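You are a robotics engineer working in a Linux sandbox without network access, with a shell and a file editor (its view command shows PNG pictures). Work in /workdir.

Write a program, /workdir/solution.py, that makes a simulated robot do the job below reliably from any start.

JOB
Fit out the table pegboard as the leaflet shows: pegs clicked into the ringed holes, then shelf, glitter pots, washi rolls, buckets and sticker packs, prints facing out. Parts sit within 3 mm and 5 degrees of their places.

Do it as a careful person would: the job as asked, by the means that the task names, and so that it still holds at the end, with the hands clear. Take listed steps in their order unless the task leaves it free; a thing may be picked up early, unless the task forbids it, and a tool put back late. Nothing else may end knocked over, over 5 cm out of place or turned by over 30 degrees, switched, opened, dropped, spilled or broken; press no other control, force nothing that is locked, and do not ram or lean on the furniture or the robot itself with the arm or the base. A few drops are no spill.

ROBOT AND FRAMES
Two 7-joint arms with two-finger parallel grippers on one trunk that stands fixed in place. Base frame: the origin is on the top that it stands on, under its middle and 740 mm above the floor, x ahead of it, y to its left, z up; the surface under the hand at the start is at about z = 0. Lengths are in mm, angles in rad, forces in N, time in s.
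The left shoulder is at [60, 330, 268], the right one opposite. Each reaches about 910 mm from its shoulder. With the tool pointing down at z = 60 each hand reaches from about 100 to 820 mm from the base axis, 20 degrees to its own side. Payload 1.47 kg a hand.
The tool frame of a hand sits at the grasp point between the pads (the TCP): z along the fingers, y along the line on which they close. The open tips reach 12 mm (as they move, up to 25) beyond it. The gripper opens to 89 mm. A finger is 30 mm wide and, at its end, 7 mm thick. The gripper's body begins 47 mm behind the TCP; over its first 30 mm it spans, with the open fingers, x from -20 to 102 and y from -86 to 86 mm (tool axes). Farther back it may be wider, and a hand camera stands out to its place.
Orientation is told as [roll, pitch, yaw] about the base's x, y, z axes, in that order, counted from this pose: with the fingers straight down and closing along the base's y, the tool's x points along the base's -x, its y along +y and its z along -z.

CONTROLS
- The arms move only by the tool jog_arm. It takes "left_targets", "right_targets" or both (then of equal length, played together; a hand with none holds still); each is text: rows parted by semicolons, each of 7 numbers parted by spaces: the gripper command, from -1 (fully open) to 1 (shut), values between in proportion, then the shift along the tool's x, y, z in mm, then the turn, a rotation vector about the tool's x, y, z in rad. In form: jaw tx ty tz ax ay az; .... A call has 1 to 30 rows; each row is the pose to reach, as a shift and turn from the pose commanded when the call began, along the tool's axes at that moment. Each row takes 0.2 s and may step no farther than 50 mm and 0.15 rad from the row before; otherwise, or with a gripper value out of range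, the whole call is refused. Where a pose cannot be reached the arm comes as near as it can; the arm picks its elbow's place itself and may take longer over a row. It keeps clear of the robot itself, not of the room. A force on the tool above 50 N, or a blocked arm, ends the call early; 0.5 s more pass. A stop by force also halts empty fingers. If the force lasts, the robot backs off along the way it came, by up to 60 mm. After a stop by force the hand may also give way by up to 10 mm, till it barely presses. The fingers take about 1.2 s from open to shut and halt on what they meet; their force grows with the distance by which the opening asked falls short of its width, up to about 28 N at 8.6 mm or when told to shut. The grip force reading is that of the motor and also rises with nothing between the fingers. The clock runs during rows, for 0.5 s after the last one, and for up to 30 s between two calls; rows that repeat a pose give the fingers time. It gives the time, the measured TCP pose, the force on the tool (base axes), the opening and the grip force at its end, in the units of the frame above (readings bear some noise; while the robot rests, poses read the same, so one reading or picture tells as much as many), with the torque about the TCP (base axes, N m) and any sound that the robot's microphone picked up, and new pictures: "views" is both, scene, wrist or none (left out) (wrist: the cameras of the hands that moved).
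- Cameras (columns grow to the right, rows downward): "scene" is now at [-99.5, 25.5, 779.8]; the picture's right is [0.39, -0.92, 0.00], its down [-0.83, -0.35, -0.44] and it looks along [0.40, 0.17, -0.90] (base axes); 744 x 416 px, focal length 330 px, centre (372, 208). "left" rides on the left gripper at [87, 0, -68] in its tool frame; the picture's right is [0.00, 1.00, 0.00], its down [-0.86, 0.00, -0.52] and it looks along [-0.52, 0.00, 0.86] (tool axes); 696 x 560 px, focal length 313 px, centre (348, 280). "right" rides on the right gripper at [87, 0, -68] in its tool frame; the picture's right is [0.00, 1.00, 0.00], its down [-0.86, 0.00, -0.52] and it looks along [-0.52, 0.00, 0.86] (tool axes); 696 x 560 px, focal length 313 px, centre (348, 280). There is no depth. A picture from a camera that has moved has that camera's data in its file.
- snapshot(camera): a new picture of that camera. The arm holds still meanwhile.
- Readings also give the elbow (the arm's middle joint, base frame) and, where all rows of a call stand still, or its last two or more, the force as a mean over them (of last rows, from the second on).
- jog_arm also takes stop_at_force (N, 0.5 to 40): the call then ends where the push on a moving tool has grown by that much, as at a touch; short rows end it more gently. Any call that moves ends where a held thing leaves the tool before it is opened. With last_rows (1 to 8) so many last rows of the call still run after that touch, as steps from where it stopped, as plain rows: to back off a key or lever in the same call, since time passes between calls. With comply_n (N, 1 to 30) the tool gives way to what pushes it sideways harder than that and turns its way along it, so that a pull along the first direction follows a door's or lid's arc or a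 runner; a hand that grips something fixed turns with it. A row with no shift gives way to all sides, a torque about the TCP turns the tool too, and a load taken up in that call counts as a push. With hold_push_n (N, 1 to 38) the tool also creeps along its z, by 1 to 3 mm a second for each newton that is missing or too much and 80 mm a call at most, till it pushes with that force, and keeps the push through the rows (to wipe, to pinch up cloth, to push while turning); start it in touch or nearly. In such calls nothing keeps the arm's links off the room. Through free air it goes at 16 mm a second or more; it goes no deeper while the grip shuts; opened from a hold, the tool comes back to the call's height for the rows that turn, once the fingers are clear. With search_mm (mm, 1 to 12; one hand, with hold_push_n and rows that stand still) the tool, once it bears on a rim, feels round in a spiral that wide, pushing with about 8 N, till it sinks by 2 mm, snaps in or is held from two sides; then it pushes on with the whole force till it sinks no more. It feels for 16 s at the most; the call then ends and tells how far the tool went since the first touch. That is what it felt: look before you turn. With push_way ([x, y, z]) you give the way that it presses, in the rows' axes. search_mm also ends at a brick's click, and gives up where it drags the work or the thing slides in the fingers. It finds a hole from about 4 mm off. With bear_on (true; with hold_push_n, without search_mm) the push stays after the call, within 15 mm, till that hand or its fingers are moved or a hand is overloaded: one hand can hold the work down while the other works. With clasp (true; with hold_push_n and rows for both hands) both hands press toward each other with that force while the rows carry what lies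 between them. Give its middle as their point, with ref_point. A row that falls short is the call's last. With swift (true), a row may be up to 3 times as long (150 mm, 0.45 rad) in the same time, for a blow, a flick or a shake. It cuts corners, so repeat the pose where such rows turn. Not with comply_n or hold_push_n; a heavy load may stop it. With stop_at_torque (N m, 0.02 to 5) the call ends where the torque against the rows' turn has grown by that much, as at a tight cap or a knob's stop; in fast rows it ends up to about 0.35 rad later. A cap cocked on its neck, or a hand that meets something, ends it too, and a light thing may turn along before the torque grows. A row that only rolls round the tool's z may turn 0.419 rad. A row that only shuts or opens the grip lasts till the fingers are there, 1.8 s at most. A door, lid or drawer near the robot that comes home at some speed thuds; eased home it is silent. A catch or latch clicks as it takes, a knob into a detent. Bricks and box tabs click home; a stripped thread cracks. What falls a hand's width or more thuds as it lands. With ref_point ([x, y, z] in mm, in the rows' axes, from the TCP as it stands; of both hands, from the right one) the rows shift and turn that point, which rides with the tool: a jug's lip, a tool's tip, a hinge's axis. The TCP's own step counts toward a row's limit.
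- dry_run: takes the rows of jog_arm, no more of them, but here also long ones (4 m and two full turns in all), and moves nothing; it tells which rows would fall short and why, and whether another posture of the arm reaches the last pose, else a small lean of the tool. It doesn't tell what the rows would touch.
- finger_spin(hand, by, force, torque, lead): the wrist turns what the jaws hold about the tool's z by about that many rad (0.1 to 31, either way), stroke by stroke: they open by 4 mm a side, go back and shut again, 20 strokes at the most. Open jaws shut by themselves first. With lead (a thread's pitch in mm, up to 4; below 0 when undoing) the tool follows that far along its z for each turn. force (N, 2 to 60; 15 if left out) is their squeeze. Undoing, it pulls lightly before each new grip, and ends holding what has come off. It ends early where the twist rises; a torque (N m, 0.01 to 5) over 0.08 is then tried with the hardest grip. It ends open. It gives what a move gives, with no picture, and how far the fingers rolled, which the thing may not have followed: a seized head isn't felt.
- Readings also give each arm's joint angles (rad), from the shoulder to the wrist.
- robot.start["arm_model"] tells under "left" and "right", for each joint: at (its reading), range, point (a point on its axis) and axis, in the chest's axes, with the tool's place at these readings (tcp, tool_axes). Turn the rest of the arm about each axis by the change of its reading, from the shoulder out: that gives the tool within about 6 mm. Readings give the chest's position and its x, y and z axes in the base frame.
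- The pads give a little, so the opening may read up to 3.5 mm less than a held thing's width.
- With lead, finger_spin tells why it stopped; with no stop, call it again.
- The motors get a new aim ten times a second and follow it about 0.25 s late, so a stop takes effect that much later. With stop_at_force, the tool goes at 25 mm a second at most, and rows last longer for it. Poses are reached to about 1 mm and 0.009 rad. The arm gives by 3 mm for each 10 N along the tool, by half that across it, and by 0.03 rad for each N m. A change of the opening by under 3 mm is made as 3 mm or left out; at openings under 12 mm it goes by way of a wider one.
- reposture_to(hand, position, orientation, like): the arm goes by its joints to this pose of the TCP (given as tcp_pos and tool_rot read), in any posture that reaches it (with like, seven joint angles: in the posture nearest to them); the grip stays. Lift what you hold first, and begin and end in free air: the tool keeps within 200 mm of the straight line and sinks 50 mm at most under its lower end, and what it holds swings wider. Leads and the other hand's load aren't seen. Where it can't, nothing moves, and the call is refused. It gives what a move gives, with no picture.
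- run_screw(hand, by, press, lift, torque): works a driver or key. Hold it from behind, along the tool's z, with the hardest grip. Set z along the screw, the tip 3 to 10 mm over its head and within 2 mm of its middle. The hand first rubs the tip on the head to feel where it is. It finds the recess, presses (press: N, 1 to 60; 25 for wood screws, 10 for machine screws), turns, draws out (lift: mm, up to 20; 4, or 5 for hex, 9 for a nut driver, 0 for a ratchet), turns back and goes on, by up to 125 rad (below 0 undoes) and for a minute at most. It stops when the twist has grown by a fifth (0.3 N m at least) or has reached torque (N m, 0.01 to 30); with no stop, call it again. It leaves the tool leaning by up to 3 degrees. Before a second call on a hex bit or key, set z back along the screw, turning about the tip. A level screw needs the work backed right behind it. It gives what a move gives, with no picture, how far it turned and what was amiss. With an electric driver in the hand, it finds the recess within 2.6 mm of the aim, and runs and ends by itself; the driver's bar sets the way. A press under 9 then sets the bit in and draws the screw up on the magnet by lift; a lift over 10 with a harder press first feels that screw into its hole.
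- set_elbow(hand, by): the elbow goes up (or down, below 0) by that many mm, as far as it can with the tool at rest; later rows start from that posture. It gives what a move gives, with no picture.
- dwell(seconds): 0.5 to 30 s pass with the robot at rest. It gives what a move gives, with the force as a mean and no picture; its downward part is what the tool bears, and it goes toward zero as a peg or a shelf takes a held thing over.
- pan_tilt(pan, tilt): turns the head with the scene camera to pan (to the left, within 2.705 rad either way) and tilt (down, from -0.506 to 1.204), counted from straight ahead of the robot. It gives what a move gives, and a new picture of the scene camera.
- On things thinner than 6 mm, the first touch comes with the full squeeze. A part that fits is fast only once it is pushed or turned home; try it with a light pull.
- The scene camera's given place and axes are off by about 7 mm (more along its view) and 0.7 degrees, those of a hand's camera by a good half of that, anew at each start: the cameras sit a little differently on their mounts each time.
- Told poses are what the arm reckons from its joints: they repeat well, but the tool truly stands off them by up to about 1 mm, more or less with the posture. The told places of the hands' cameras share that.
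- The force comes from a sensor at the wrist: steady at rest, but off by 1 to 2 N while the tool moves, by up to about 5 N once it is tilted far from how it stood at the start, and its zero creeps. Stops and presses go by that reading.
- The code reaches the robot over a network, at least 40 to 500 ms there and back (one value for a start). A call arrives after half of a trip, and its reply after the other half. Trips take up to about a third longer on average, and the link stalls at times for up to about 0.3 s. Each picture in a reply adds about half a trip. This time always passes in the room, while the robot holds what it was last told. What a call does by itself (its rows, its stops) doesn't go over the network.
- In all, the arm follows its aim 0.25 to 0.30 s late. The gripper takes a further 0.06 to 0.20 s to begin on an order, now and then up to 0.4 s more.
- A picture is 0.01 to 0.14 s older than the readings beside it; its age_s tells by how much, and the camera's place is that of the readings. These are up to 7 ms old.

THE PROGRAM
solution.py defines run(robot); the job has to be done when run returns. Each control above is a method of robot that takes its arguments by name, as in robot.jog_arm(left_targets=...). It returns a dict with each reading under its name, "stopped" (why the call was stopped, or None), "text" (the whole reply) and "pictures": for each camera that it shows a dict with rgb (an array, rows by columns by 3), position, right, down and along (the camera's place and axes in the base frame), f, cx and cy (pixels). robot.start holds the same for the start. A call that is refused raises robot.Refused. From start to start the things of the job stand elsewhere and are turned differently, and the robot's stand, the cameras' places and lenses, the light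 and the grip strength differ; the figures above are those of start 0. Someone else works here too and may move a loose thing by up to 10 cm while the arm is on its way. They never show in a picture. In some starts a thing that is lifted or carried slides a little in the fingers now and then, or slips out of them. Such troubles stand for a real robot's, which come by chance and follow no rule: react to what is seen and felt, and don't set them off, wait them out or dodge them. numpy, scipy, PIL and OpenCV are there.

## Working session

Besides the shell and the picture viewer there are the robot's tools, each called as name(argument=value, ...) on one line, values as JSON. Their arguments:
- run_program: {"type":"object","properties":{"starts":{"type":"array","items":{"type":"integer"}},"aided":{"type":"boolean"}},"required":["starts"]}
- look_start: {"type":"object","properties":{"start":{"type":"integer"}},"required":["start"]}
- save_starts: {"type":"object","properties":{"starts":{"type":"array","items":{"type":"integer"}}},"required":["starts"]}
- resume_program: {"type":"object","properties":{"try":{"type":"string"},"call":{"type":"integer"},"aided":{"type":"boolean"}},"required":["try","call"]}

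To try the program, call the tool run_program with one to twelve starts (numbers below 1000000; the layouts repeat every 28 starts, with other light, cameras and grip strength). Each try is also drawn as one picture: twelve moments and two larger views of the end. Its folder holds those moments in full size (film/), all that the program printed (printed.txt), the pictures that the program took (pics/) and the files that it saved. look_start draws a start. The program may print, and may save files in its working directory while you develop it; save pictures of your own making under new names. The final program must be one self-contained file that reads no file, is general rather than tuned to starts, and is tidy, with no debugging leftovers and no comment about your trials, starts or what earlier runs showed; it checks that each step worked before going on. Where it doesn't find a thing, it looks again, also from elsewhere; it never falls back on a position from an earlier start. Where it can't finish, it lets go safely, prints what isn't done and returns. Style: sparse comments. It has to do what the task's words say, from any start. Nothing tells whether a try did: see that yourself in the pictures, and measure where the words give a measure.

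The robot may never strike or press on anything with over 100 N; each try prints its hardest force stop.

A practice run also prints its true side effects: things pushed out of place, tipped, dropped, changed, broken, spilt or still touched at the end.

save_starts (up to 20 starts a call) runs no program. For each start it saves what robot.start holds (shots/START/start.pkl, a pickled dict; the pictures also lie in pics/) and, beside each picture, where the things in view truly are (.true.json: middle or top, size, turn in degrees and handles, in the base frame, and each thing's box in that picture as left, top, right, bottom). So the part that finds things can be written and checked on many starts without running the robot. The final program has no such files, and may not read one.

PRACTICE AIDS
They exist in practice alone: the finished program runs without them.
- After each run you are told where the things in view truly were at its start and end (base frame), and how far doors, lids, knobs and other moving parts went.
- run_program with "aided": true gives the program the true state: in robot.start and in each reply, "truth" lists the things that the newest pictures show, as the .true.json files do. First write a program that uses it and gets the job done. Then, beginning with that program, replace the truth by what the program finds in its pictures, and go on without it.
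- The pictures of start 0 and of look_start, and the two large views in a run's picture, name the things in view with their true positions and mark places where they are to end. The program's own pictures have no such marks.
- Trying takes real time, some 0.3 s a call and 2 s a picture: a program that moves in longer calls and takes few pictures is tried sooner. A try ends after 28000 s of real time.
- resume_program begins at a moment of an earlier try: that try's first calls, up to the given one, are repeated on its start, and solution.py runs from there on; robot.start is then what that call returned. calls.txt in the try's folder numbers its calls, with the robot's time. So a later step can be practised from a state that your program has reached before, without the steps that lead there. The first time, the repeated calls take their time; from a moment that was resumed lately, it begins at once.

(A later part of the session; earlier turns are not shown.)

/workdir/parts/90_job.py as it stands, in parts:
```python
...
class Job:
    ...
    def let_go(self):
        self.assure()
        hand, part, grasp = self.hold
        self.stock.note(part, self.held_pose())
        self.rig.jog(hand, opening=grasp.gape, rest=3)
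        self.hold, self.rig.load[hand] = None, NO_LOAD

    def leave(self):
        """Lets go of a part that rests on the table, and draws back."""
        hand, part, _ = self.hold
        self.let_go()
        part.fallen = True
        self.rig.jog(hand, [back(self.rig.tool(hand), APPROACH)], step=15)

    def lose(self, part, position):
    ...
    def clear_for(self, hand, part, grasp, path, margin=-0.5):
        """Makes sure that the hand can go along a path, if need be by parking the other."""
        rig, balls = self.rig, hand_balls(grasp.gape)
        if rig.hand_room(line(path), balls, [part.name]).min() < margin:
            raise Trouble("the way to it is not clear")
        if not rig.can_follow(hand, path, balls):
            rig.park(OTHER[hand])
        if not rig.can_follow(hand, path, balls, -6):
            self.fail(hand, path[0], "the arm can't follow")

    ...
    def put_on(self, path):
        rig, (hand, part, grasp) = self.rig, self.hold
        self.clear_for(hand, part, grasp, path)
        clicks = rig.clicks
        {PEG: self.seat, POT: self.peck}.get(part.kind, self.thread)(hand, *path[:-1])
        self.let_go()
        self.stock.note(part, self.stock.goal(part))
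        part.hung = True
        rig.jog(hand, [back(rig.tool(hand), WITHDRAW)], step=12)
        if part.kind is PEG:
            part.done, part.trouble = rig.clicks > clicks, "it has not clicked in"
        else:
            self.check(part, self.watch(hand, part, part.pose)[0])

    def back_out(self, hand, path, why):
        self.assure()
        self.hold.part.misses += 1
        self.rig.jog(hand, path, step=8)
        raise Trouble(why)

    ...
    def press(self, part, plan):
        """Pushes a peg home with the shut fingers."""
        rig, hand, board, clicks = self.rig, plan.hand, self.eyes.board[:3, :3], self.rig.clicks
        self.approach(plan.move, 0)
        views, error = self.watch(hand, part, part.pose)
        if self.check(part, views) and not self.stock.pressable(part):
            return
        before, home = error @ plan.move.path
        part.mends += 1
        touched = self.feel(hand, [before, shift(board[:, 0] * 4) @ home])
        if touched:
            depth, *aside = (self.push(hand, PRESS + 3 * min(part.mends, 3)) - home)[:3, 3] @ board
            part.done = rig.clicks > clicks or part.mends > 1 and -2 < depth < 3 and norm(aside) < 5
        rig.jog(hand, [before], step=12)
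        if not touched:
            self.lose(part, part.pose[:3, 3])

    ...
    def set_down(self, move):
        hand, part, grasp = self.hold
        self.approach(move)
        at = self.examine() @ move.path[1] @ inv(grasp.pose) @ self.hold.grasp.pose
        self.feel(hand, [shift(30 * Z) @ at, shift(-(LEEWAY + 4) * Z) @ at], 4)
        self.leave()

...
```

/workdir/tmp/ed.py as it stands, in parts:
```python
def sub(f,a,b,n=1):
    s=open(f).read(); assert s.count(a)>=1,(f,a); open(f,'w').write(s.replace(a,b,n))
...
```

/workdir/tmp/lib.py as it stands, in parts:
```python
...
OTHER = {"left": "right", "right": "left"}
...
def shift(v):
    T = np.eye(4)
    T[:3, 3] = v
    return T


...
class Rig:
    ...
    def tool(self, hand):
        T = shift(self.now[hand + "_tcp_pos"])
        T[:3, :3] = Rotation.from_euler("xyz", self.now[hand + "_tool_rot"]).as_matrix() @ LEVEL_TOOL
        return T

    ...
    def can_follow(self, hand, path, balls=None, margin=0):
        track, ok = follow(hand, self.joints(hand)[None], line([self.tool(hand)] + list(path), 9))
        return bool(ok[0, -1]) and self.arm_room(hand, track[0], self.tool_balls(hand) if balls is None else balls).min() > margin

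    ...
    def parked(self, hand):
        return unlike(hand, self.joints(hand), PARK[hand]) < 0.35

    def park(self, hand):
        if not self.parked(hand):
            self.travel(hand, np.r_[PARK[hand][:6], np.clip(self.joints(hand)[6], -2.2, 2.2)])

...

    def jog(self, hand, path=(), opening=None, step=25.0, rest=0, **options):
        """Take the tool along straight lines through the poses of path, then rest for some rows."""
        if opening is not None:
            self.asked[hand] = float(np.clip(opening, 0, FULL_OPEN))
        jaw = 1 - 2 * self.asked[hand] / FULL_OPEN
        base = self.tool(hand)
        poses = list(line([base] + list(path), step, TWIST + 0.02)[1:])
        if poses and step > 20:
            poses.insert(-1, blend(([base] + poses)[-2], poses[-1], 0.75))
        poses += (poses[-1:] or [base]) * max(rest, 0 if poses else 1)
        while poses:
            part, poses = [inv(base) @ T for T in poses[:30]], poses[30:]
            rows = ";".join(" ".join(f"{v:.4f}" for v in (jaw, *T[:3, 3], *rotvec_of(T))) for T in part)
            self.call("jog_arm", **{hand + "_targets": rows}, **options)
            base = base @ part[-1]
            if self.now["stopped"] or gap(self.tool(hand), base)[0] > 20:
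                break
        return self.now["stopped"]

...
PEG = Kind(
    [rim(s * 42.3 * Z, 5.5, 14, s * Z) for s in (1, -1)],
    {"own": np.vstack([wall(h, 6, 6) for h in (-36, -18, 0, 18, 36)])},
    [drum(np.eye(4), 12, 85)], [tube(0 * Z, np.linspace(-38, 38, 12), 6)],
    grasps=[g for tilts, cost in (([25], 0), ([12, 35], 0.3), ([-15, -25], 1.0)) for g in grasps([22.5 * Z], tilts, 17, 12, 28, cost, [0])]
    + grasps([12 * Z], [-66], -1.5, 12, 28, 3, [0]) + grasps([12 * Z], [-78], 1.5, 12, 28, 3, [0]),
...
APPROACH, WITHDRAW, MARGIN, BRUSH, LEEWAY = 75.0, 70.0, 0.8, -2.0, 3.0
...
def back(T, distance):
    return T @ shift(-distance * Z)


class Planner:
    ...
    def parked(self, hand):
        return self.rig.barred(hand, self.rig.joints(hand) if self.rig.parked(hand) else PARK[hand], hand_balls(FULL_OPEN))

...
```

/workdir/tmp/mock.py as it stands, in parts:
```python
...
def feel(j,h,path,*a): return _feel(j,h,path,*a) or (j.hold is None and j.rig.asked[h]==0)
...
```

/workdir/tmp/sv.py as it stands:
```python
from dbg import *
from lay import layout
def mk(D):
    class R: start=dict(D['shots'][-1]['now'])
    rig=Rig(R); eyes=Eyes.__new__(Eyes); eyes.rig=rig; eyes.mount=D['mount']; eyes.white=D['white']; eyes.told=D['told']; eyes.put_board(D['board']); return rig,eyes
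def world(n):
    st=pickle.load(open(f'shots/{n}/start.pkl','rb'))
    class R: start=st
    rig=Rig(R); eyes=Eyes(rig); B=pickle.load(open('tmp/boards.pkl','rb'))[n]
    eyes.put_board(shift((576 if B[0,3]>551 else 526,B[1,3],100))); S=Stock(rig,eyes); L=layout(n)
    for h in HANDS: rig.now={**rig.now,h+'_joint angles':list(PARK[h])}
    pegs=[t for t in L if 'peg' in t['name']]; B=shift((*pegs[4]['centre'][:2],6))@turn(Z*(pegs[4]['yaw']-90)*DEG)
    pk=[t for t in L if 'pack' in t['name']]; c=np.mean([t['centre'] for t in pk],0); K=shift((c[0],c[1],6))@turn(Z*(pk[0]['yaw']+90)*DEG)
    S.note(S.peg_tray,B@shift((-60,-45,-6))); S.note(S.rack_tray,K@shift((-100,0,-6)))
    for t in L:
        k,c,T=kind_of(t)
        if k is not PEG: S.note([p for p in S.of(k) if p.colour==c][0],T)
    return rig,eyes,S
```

```bash
cd /workdir && cat parts/80_plan.py; cat tmp/ed.py; cat build.sh
```

```text
# ---------------------------------------------------------------- choosing hands and grasps

Plan = namedtuple("Plan", "cost hand grasp move")
Meeting = namedtuple("Meeting", "cost give take grasp")
APPROACH, WITHDRAW, MARGIN, BRUSH, LEEWAY = 75.0, 70.0, 0.8, -2.0, 3.0
PASSED_ON = (PEG, SHELF, PACK)
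MEETING_POSES = np.array([shift((x, y, 240)) @ spin @ T for x in (300, 370) for y in both(0, 90) for spin in spins(12)
                          for T in (np.eye(4), OVER, ON_SIDE, inv(ON_SIDE), turn(X * np.pi / 2), turn(-X * np.pi / 2))])
TIPTOES = np.array([tiptoe(spin @ turn(Y * tilt * DEG) @ DOWN @ roll) for spin in spins(16) for tilt in (15, 32, 46, 58) for roll in spins(4)])


def back(T, distance):
    return T @ shift(-distance * Z)


class Planner:
    """Finds how a part gets from where it is to its place: in one hand, by passing it on, or by setting it down."""

    def __init__(self, rig, stock):
        self.rig, self.stock = rig, stock
        self.failed = []

    def parked(self, hand):
        return self.rig.barred(hand, self.rig.joints(hand) if self.rig.parked(hand) else PARK[hand], hand_balls(FULL_OPEN))

    def costs(self, hand, paths):
        """Paths like those that failed come last, and are given up in the end."""
        failures = np.zeros(len(paths))
        for failed_hand, T in self.failed:
            alike = (norm(paths[:, :, :3, 3] - T[:3, 3], axis=2) < 15) & ((paths[:, :, :3, :3] * T[:3, :3]).sum((2, 3)) > 2.85)
            failures += alike.any(1) * (1 if failed_hand == hand else 0.5)
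        return np.where(failures < 4, 2.0 * failures, np.inf)

    def pick_paths(self, part, grasp, pose=None):
        """Paths that go to a part and lift it, or draw it out from under the board and what hangs on it."""
        kind, pose = part.kind, part.kind.squared(part.pose if pose is None else pose)
        away = kind.lift * (pose[:3, 2] * np.sign(pose[2, 2]) if abs(pose[2, 2]) > (0.85 if kind is PEG else 0.95) else Z)
        overhead = self.rig.solids["board"] + [solid for other in self.stock.parts if other.hung for solid in self.rig.solids[other.name]]
        roofed = cast(apply(pose, kind.edges[:, :3]), Z, overhead, 4).min() < kind.lift
        return np.array([[back(T, APPROACH), T, back(T, APPROACH) if roofed else shift(away) @ T] for T in pose @ kind.twins @ grasp.pose])

    def place_paths(self, part, grasp):
        board = self.stock.eyes.board[:3, :3]
        tools = self.stock.goal(part) @ part.kind.lean @ part.kind.twins @ grasp.pose
        return np.array([[shift(board @ offset) @ T for offset in part.kind.entry] + [T, back(T, WITHDRAW)] for T in tools])

    def mend_paths(self, part, grasp):
        """Paths that take hold of a part on the board and free it, or that press on a peg's end."""
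        places = self.place_paths(part, grasp)
        if not grasp.width:
            return places[:, :2]
        tools = part.pose @ part.kind.lean @ part.kind.twins @ grasp.pose
        raised = shift(self.stock.eyes.board[:3, :3] @ part.kind.entry[-1])
        return np.array([[back(T, APPROACH), T, raised @ T, *place[-3:]] for T, place in zip(tools, places)])

    def move(self, hand, part, grasp, paths, near=None, margin=MARGIN):
        return self.rig.choose(hand, paths, hand_balls(grasp.gape), margin, [part.name], near, self.costs(hand, paths), self.parked(OTHER[hand]))

    def ranked(self, part, paths_of, ways, margin=MARGIN):
        """Of some (cost, hand, grasp), those whose paths may do, the likeliest first."""
        rated = []
        for cost, hand, grasp in ways:
            paths = paths_of(part, grasp)
            guess = self.rig.rate(hand, paths, hand_balls(grasp.gape), margin, [part.name], costs=self.costs(hand, paths))[1].min()
            rated.append((cost + guess, hand, grasp))
        return sorted((way for way in rated if np.isfinite(way[0])), key=lambda way: way[0])

    def plans(self, part, paths_of, ways, count, margin=MARGIN):
        """So many of them that do, each with its move."""
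        plans = (Plan(cost, hand, grasp, self.move(hand, part, grasp, paths_of(part, grasp), None, margin))
                 for cost, hand, grasp in self.ranked(part, paths_of, ways, margin))
        return itertools.islice((plan for plan in plans if plan.move), count)

    @staticmethod
    def ways(grasps):
        return [(grasp.cost, hand, grasp) for hand in HANDS for grasp in grasps]

    def placers(self, part):
        return self.ranked(part, self.place_paths, self.ways(part.kind.grasps))

    def placing(self, hand, part, grasp, near=None):
        return self.move(hand, part, grasp, self.place_paths(part, grasp), near) if grasp.cost < MAKESHIFT else None

    def mending(self, part):
        for grasps in (PRESSES * int(self.stock.pressable(part)), part.kind.grasps):
            plans = list(self.plans(part, self.mend_paths, self.ways(grasps), 4))
            if plans:
                return min(plans, key=lambda plan: plan.move.cost + plan.grasp.cost)
        return None

    def direct(self, part, pose, placers):
        best = None
        for guess, hand, grasp, pick in self.plans(part, partial(self.pick_paths, pose=pose), placers, 12):
            if best and guess > best.cost - 0.3:
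                break
            place = self.placing(hand, part, grasp, pick.last)
            if place and (best is None or pick.cost + place.cost + grasp.cost < best.cost):
                best = Plan(pick.cost + place.cost + grasp.cost, hand, grasp, pick)
        return best

    def meeting(self, hand, part, grasp, placers):
        """Where and how the other hand can take the part over."""
        rig, taker, pairs = self.rig, OTHER[hand], []

        def swept(T, grasp):
            return [placed(back(T, d), hand_balls(grasp.gape if d else grasp.width)) for d in (0, 0.1, 28, 60)]

        held = swept(grasp.pose, grasp)
        for cost, _, wanted in (way for way in placers if way[1] == taker):
            for T in part.kind.twins @ wanted.pose:
                taking = swept(T, wanted)
                room = min(ball_gap(np.vstack(held), taking[0]), ball_gap(held[0], np.vstack(taking)))
                if room > 4:
                    pairs.append((cost + max(14 - room, 0) / 5, wanted._replace(pose=T)))
        holding = np.vstack([hand_balls(grasp.gape), placed(inv(grasp.pose), part.kind.load)])
        for cost, wanted in sorted(pairs, key=lambda pair: pair[0])[:6]:
            tools = {hand: MEETING_POSES @ grasp.pose, taker: MEETING_POSES @ wanted.pose}
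            awkward = sum(norm(T[:, :3, 3] - 247 * T[:, :3, 2] - SHOULDER[h], axis=1) / 200 + 2 * np.maximum(T[:, 2, 2] + 0.2, 0) for h, T in tools.items())
            easy = np.argsort(awkward + 0.8 * (MEETING_POSES[:, 2, 2] < 0.9))[:60]
            gives = np.array([[T, back(T, WITHDRAW)] for T in tools[hand][easy]])
            takes = np.array([[back(T, APPROACH), T] for T in tools[taker][easy]])
            guess = (rig.rate(hand, gives, holding, 25, [part.name], costs=self.costs(hand, gives))[1]
                     + rig.rate(taker, takes, hand_balls(wanted.gape), 25, [part.name], costs=self.costs(taker, takes))[1])
            for n in np.argsort(guess)[:min(4, np.isfinite(guess).sum())]:
                give = rig.choose(hand, gives[n:n + 1], holding, 25, [part.name], other=self.parked(taker))
                take = give and rig.choose(taker, takes[n:n + 1], hand_balls(wanted.gape), 25, [part.name],
                                           other=rig.barred(hand, give.first, NO_LOAD))
                if take and self.placing(taker, part, wanted, take.last):
                    return Meeting(cost + give.cost + take.cost, give, take, wanted)
        return None

    def onward(self, part, pose, placers):
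        """A pick from which the part goes to its place without being set down."""
        plan = self.direct(part, pose, placers)
        if plan or part.kind not in PASSED_ON:
            return plan
        takers = {hand for _, hand, _ in placers}
        givers = [way for way in self.ways(part.kind.grasps + part.kind.pinches * (part.kind is PACK)) if OTHER[way[1]] in takers]
        plans = self.plans(part, partial(self.pick_paths, pose=pose), givers, 8)
        return next((plan for plan in plans if self.meeting(plan.hand, part, plan.grasp, placers)), None)

    @staticmethod
    def rests(kind, grasp):
        """The poses, just over the table, in which a thing so held can be let go."""
        poses = shift(LEEWAY * Z) @ kind.stands
        return [pose for pose in poses if clearance(placed(pose @ kind.twins @ grasp.pose, hand_balls(grasp.gape)), [TABLE]).max() > 0.4]

    def staging(self, hand, part, grasp, placers=None):
        """A move that sets the part down on a free spot; with placers, on one from which it can go on."""
        stock, kind, rests = self.stock, part.kind, self.rests(part.kind, grasp)
        if not rests:
            return None
        spots = stock.spots(30)
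        spots = spots[(spots[:, 0] > 150) & (spots[:, 0] < stock.eyes.board[0, 3] - 130)]
        spots[:, 2] = stock.floor(spots)
        poses = np.array([shift(spot) @ rest for spot in spots for rest in rests])
        room = clearance(placed(poses, kind.load), self.rig.room(("floors", part.name)))
        far = np.max([norm(poses[:, :2, 3] - SHOULDER[h][:2], axis=1) for h in HANDS], 0)
        far += 2 * np.maximum(260 - np.min([norm(poses[:, :2, 3] - SHOULDER[h][:2], axis=1) for h in HANDS], 0), 0)
        far += 2 * np.maximum(240 - poses[:, 0, 3], 0)
        order = np.argsort(far / 100 + np.maximum(55 - room, 0) / 12 + 1.5 * (poses[:, 2, 2] < 0.9) + 1e3 * (room < 14))[:(room >= 14).sum()]
        dead_ends = 0
        for _ in range(40):
            if not len(order) or dead_ends > 6:
                break
            pose = poses[order[0]]
            put = self.move(hand, part, grasp, self.pick_paths(part, grasp, pose)[:, ::-1])
            if put and (placers is None or self.onward(part, shift(-LEEWAY * Z) @ pose, placers)):
                return put
            alike = (norm(poses[order, :3, 3] - pose[:3, 3], axis=1) < 70) & ((poses[order, :3, :3] * pose[:3, :3]).sum((1, 2)) > 2.6)
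            order, dead_ends = order[~alike], dead_ends + bool(put)
        return None

    def relay(self, hand, part, grasp, placers):
        """A meeting or a move to a free spot, for a part that this hand can't place."""
        ways = [partial(self.staging, hand, part, grasp, placers), partial(self.meeting, hand, part, grasp, placers)]
        return next(filter(None, (way() for way in (ways[::-1] if part.kind in PASSED_ON else ways))), None)

    def picks(self, part, count, margin=MARGIN):
        return self.plans(part, self.pick_paths, self.ways(part.kind.grasps + part.kind.pinches), count, margin)

    def fetching(self, part):
        """How to pick the part up; at a pinch the fingers may brush its neighbours."""
        placers = self.placers(part)
        plan = self.onward(part, part.pose, placers)
        if plan or not placers:
            return plan
        makeshifts = []
        for margin in (MARGIN, BRUSH):
            for plan in self.picks(part, 4, margin):
                if self.relay(plan.hand, part, plan.grasp, placers):
                    return plan
                makeshifts.append(plan)
        return next((plan for plan in makeshifts if self.staging(plan.hand, part, plan.grasp)), None)

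    def sliding(self, part):
        """For a part that no pinch gets at: a move that lays the shut fingers on its top, a little behind, and draws it into the open."""
        balls, solids = placed(part.pose, part.kind.load * (1, 1, 1, 1 / 1.2)), self.rig.room(("floors", part.name))
        slides = np.array([0 * Z, *(way * distance for way in ring_of(16) for distance in (25, 50, 85))])
        swept = np.array([[placed(shift(slide * s + 2 * Z), balls) for s in np.linspace(0, 1, 7)] for slide in slides])
        room = clearance(swept, solids)
        above = clearance(columns(part.pose[:3, 3] + slides + 75 * Z, 0)[:, None], solids + list(COLUMN.values()))
        gain = np.where(room.min(1) > min(room[0, 0], 0) - 1, np.minimum(above, 70) + np.minimum(room[:, -1], 15) - norm(slides, axis=1) / 10, -np.inf)
        tops = balls[balls[:, 2] + balls[:, 3] > (balls[:, 2] + balls[:, 3]).max() - 4]
        tops = tops[[(tops[:, :3] @ way).argmax() for way in ring_of(6)]]
        for slide in slides[np.argsort(-gain)[:min((gain > gain[0] + 5).sum(), 8)]]:
            spots = np.unique(tops[:, :3] + tops[:, 3:] * (0.8 * Z - 0.6 * unit(slide)), axis=0)
            paths = np.array([[back(T, APPROACH), T, shift(slide) @ T, back(shift(slide) @ T, 40)] for spot in spots for T in shift(spot) @ TIPTOES])
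            moves = [self.rig.choose(hand, paths, hand_balls(0), MARGIN, [part.name], None, self.costs(hand, paths), self.parked(OTHER[hand])) for hand in HANDS]
            if any(moves):
                return min(filter(None, moves), key=lambda move: move.cost)
        return None

    def hindrance(self, part):
        """A loose neighbour without which the hands would get at the part."""
        solids, loose = self.rig.solids, [other for other in self.stock.parts if other.pose is not None and not other.hung and other.socket is None]
        near = sorted((other for other in loose if 0 < gap(other.pose, part.pose)[0] < 170), key=lambda other: gap(other.pose, part.pose)[0])
        for count, other in enumerate(near, 1):
            self.rig.solids = {**solids, **{gone.name: [] for gone in near[:count]}}
            free = any(self.picks(part, 1)) or self.sliding(part)
            self.rig.solids = solids
            if free:
                return other
        return None

    def setting_aside(self, part):
        """A pick from which the part can be put on a free spot."""
        ways = [way for way in self.ways(part.kind.grasps + part.kind.pinches) if self.rests(part.kind, way[2])]
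        return next((plan for plan in self.plans(part, self.pick_paths, ways, 4) if self.staging(plan.hand, part, plan.grasp)), None)
def sub(f,a,b,n=1):
    s=open(f).read(); assert s.count(a)>=1,(f,a); open(f,'w').write(s.replace(a,b,n))
def between(f,a,b,new):
    s=open(f).read(); i=s.index(a); j=s.index(b,i) if b else len(s); open(f,'w').write(s[:i]+new+s[j:])
G,A,R,H,K,V,E,S,U,P,J=('/workdir/parts/'+n+'.py' for n in '10_geom 20_arm 30_rig 40_shapes 45_kinds 50_sight 60_eyes 70_stock 75_hunt 80_plan 90_job'.split())
#!/bin/bash
# build.sh [dev file]: parts -> solution.py (and tmp/lib.py, the plain parts for offline tools)
cd /workdir; cat parts/*.py > solution.py; cp solution.py tmp/lib.py
if [ -n "$1" ]; then cat dev/common.py "$@" >> solution.py; fi
python3 -m py_compile solution.py
```

```bash
cd /workdir && cat > tmp/e.py <<'EOF'
from ed import *
sub(R,'''    def jog(self, hand, path=()''','''    def give_room(self, hand, path, balls=None):
        """Parks the other arm where it may be in the way of this hand."""
        if not self.parked(OTHER[hand]) and not self.can_follow(hand, path, balls):
            self.park(OTHER[hand])

    def jog(self, hand, path=()''')
sub(J,'''        if not rig.can_follow(hand, path, balls):
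            rig.park(OTHER[hand])
''','''        rig.give_room(hand, path, balls)
''')
sub(J,'''    def leave(self):
        """Lets go of a part that rests on the table, and draws back."""
        hand, part, _ = self.hold
        self.let_go()
        part.fallen = True
        self.rig.jog(hand, [back(self.rig.tool(hand), APPROACH)], step=15)
''','''    def draw_back(self, hand, distance):
        path = [back(self.rig.tool(hand), distance)]
        self.rig.give_room(hand, path)
        self.rig.jog(hand, path, step=12)

    def leave(self):
        """Lets go of a part that rests on the table, and draws back."""
        hand, part, _ = self.hold
        self.let_go()
        part.fallen = True
        self.draw_back(hand, APPROACH)
''')
sub(J,'''        rig.jog(hand, [back(rig.tool(hand), WITHDRAW)], step=12)
        if part.kind is PEG:''','''        self.draw_back(hand, WITHDRAW)
        if part.kind is PEG:''')
sub(J,'''        self.hold.part.misses += 1
        self.rig.jog(hand, path, step=8)''','''        self.hold.part.misses += 1
        self.rig.give_room(hand, path)
        self.rig.jog(hand, path, step=8)''')
sub(J,'''        part.mends += 1
        touched =''','''        part.mends += 1
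        rig.give_room(hand, [before, home])
        touched =''')
sub(J,'''        self.feel(hand, [shift(30 * Z) @ at, shift(-(LEEWAY + 4) * Z) @ at], 4)''','''        self.rig.give_room(hand, [at])
        self.feel(hand, [shift(30 * Z) @ at, shift(-(LEEWAY + 4) * Z) @ at], 4)''')
EOF
cd tmp && python e.py && cd .. && ./build.sh dev/j.py && export OMP_NUM_THREADS=1 && timeout 500 python tmp/mock.py 4 'peg 1,gold pot,shelf' 2>&1 | tail -5; grep -c Traceback tmp/mock/log.txt; grep '^>>>' tmp/mock/log.txt | tail -8 | cut -c1-150
```

```text
Not done: teal roll (what it rests on is not in place).
Not done: teal bucket (what it rests on is not in place).
Not done: red bucket (what it rests on is not in place).
Not done: star pack (what it rests on is not in place).
Not done: dot pack (what it rests on is not in place).
0
>>>   check gold pot v24r,25l False L0.15 done False off [0. 0. 0. 0. 0. 0.] no truth
>>>   measure v26r,27l L0.52 slide [-10.7   0.  -10.9   0.   -3.1  -0. ] arm [0. 0. 0.] w 18.000249999999998 no truth
>>>   peck 1 [ -0.  -0. -10.] [0 0 0]
>>>   check gold pot v28r,29l False L0.19 done False off [0. 0. 0. 0. 0. 0.] no truth
>>> inspect t306 #181
>>>   check shelf v30r,31r False L0.18 done False off [ 0.2 -0.2  0.1 -0.  -0.   0.1] no truth
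>>>   check gold pot v30r,31r False L0.10 done False off [0. 0. 0. 0. 0. 0.] no truth
>>> END 341.29999999999995 cpu 76 rss 290 board [ 576. -170.  100.] ['pink pot', 'blue pot', 'black roll', 'pink roll', 'teal roll', 'teal bucket', 'r
```

```bash
cd /workdir && cat dev/common.py | head -70; grep -h 'leant\|other arm' runs/03[0-3]*/log.txt | cut -c1-260 | head
```

```text
# ================= dev helpers
import time as _time, pickle as _pickle
np.set_printoptions(suppress=True, precision=2, linewidth=170)
def truth(rig, name, near=None):
    ts = [t for t in rig.truths if name in t['name']]
    return ts if near is None else min(ts, key=lambda t: norm(np.array(t['centre']) - near))
LOG=open('log.txt','w')
_call = Rig.call
def _logged(self, control, **a):
    try:
        r = _call(self, control, **a)
    except Trouble as e:
        LOG.write(f'!! {e} {a}\n'); raise
    if 'truth' in r and r['truth']:
        self.truths = r['truth']['things'] if isinstance(r['truth'], dict) else r['truth']
    self.calls = getattr(self, 'calls', 0) + 1
    notes=[l for l in r.get('text','').split('\n') if not l.startswith(('time','left_','right_','chest','head pan','truth','left joints','right joints')) and l.strip()]
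    LOG.write(f"#{self.calls} {control} { {k:(v if 'targets' not in k else v.count(';')+1) for k,v in a.items()} } t={r.get('time')} {notes} "+' '.join(f"{h[0]}:{r[h+'_tcp_pos']} F{r[h+'_contact_force']} w{r[h+'_opening']} q{r[h+'_joint angles']}" for h in HANDS if 'time' in r and (h==a.get('hand') or h+'_targets' in a))+'\n'); LOG.flush()
    h = a.get('hand') or ('left' if 'left_targets' in a else 'right' if 'right_targets' in a else None)
    if h and VERBOSE and 'time' in r:
        extra = {k: v for k, v in r.items() if k not in self.robot.start and k not in ('truth', 'pictures') and 'allow a turn' not in k}
        dq = np.round(abs(self.joints(h) - a['like']).max(), 2) if 'like' in a else ''
        print(f"   #{self.calls} {r['time']:.0f}s {control[:4]} {h[0]} {r[h+'_tcp_pos']} F{r[h+'_contact_force']} w{r[h+'_opening']} g{r[h+'_grasp_force']} {dq} {r['stopped'] or ''} {extra or ''}")
    return r
Rig.call = _logged
VERBOSE = True
SHOTS=[]
_view=Eyes.view
def _kept(self,camera,picture=None):
    v=_view(self,camera,picture); r=self.rig
    v.n=len(SHOTS)
    SHOTS.append(dict(camera=camera,told=v.told,f=v.f,centre=v.centre,now={k:x for k,x in r.now.items() if k not in('pictures','truth','text')},truth=getattr(r,'truths',None),call=getattr(r,'calls',0),tag=TAG[0]))
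    return v
TAG=['']
Eyes.view=_kept
def dump(eyes,**more): _pickle.dump(dict(shots=SHOTS,mount=eyes.mount,white=eyes.white,board=eyes.board,told=eyes.told,**more),open('shots.pkl','wb'))


_expect=Rig.expect
def _exp(self,hand,T):
    try: _expect(self,hand,T)
    except Trouble as e:
        print('   !!',e,np.round(gap(self.tool(hand),T),3),'call',self.calls)
        raise
Rig.expect=_exp
Rig.calls=0
#107 jog_arm {'left_targets': 10, 'stop_at_force': 4} t=303.3 ['left hand out of reach, approached as far as the arm can: row 7 (row 7: the arm would meet the other arm; short by 7.0 mm and 0.0 rad)'] l:[274.0, 148.0, 54.9] F[0.1, -0.2, 0.2] w11.7 q[2.576, -0.
#108 jog_arm {'left_targets': 4, 'stop_at_force': 4} t=304.2 ['left hand out of reach, approached as far as the arm can: row 1 (row 1: the arm would meet the other arm; short by 11.0 mm and 0.0 rad)'] l:[274.0, 148.0, 55.0] F[0.0, -0.1, 0.2] w11.7 q[2.576, -0.
#123 jog_arm {'left_targets': 3, 'hold_push_n': 18.0, 'search_mm': 4, 'push_way': [-0.9190658622701013, -0.004398473418202282, 0.39407942630554177]} t=324.7 ['the left tool went since the first touch: [22.9, -1.8, 5.8]', 'the left forearm leant on something, u
#124 jog_arm {'left_targets': 15, 'hold_push_n': np.float64(18.659274269612105), 'push_way': [-0.997279641871992, -0.025653596788395603, -0.06910288618625922]} t=326.1 ['the left forearm leant on something, up to 54 N', 'hardest press of base, trunk or arm so 
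#125 jog_arm {'left_targets': 3} t=327.6 ['the left forearm leant on something, up to 9 N', 'hardest press of base, trunk or arm so far: 54 N', 'stops so far: 1'] l:[493.0, 504.3, 125.9] F[-0.6, 0.0, -0.1] w0.0 q[-2.182, -0.885, 1.569, 2.171, -2.079, -0.609, -
#126 dwell {'seconds': 0.5} t=328.9 ['the left forearm leant on something, up to 8 N', 'hardest press of base, trunk or arm so far: 54 N', 'stops so far: 1'] 
#128 jog_arm {'right_targets': 7} t=332.1 ['the left forearm leant on something, up to 8 N', 'hardest press of base, trunk or arm so far: 54 N', 'stops so far: 1'] r:[408.2, 210.1, 213.6] F[0.3, -0.3, 0.2] w88.9 q[0.454, 0.515, 0.295, 2.079, -0.967, -0.642, -1
#129 dwell {'seconds': 0.5} t=333.4 ['the left forearm leant on something, up to 8 N', 'hardest press of base, trunk or arm so far: 54 N', 'stops so far: 1'] 
#131 dwell {'seconds': 1.0} t=336.0 ['the left forearm leant on something, up to 8 N', 'hardest press of base, trunk or arm so far: 54 N', 'stops so far: 1'] 
#132 jog_arm {'right_targets': 30} t=343.6 ['the left forearm leant on something, up to 11 N', 'hardest press of base, trunk or arm so far: 54 N', 'stops so far: 1'] r:[557.4, -137.1, 787.5] F[0.2, -0.6, 0.6] w88.9 q[0.082, -0.19, 0.021, 1.681, -0.934, -0.431,
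```

```bash
cd /workdir && ./build.sh && cp solution.py tmp/sol_v1.py && python -m pyflakes solution.py 2>&1 | head; head -30 solution.py
```

```text
python3.13: No module named pyflakes
"""Fits out the table pegboard: pegs, shelf, glitter pots, washi rolls, buckets and sticker packs."""
import copy
import itertools
import warnings
from collections import namedtuple
from functools import partial

import cv2
import numpy as np
from scipy.optimize import least_squares
from scipy.spatial.transform import Rotation

HANDS = ("left", "right")
OTHER = {"left": "right", "right": "left"}
SIDE = {"left": 1.0, "right": -1.0}
X, Y, Z = np.eye(3)
DEG = np.pi / 180
norm = np.linalg.norm


class Trouble(Exception):
    """A step did not work; it may be tried again."""


class Refusal(Trouble):
    pass


class Impasse(Trouble):
    """It is no use to try again before other parts are out of the way."""
```

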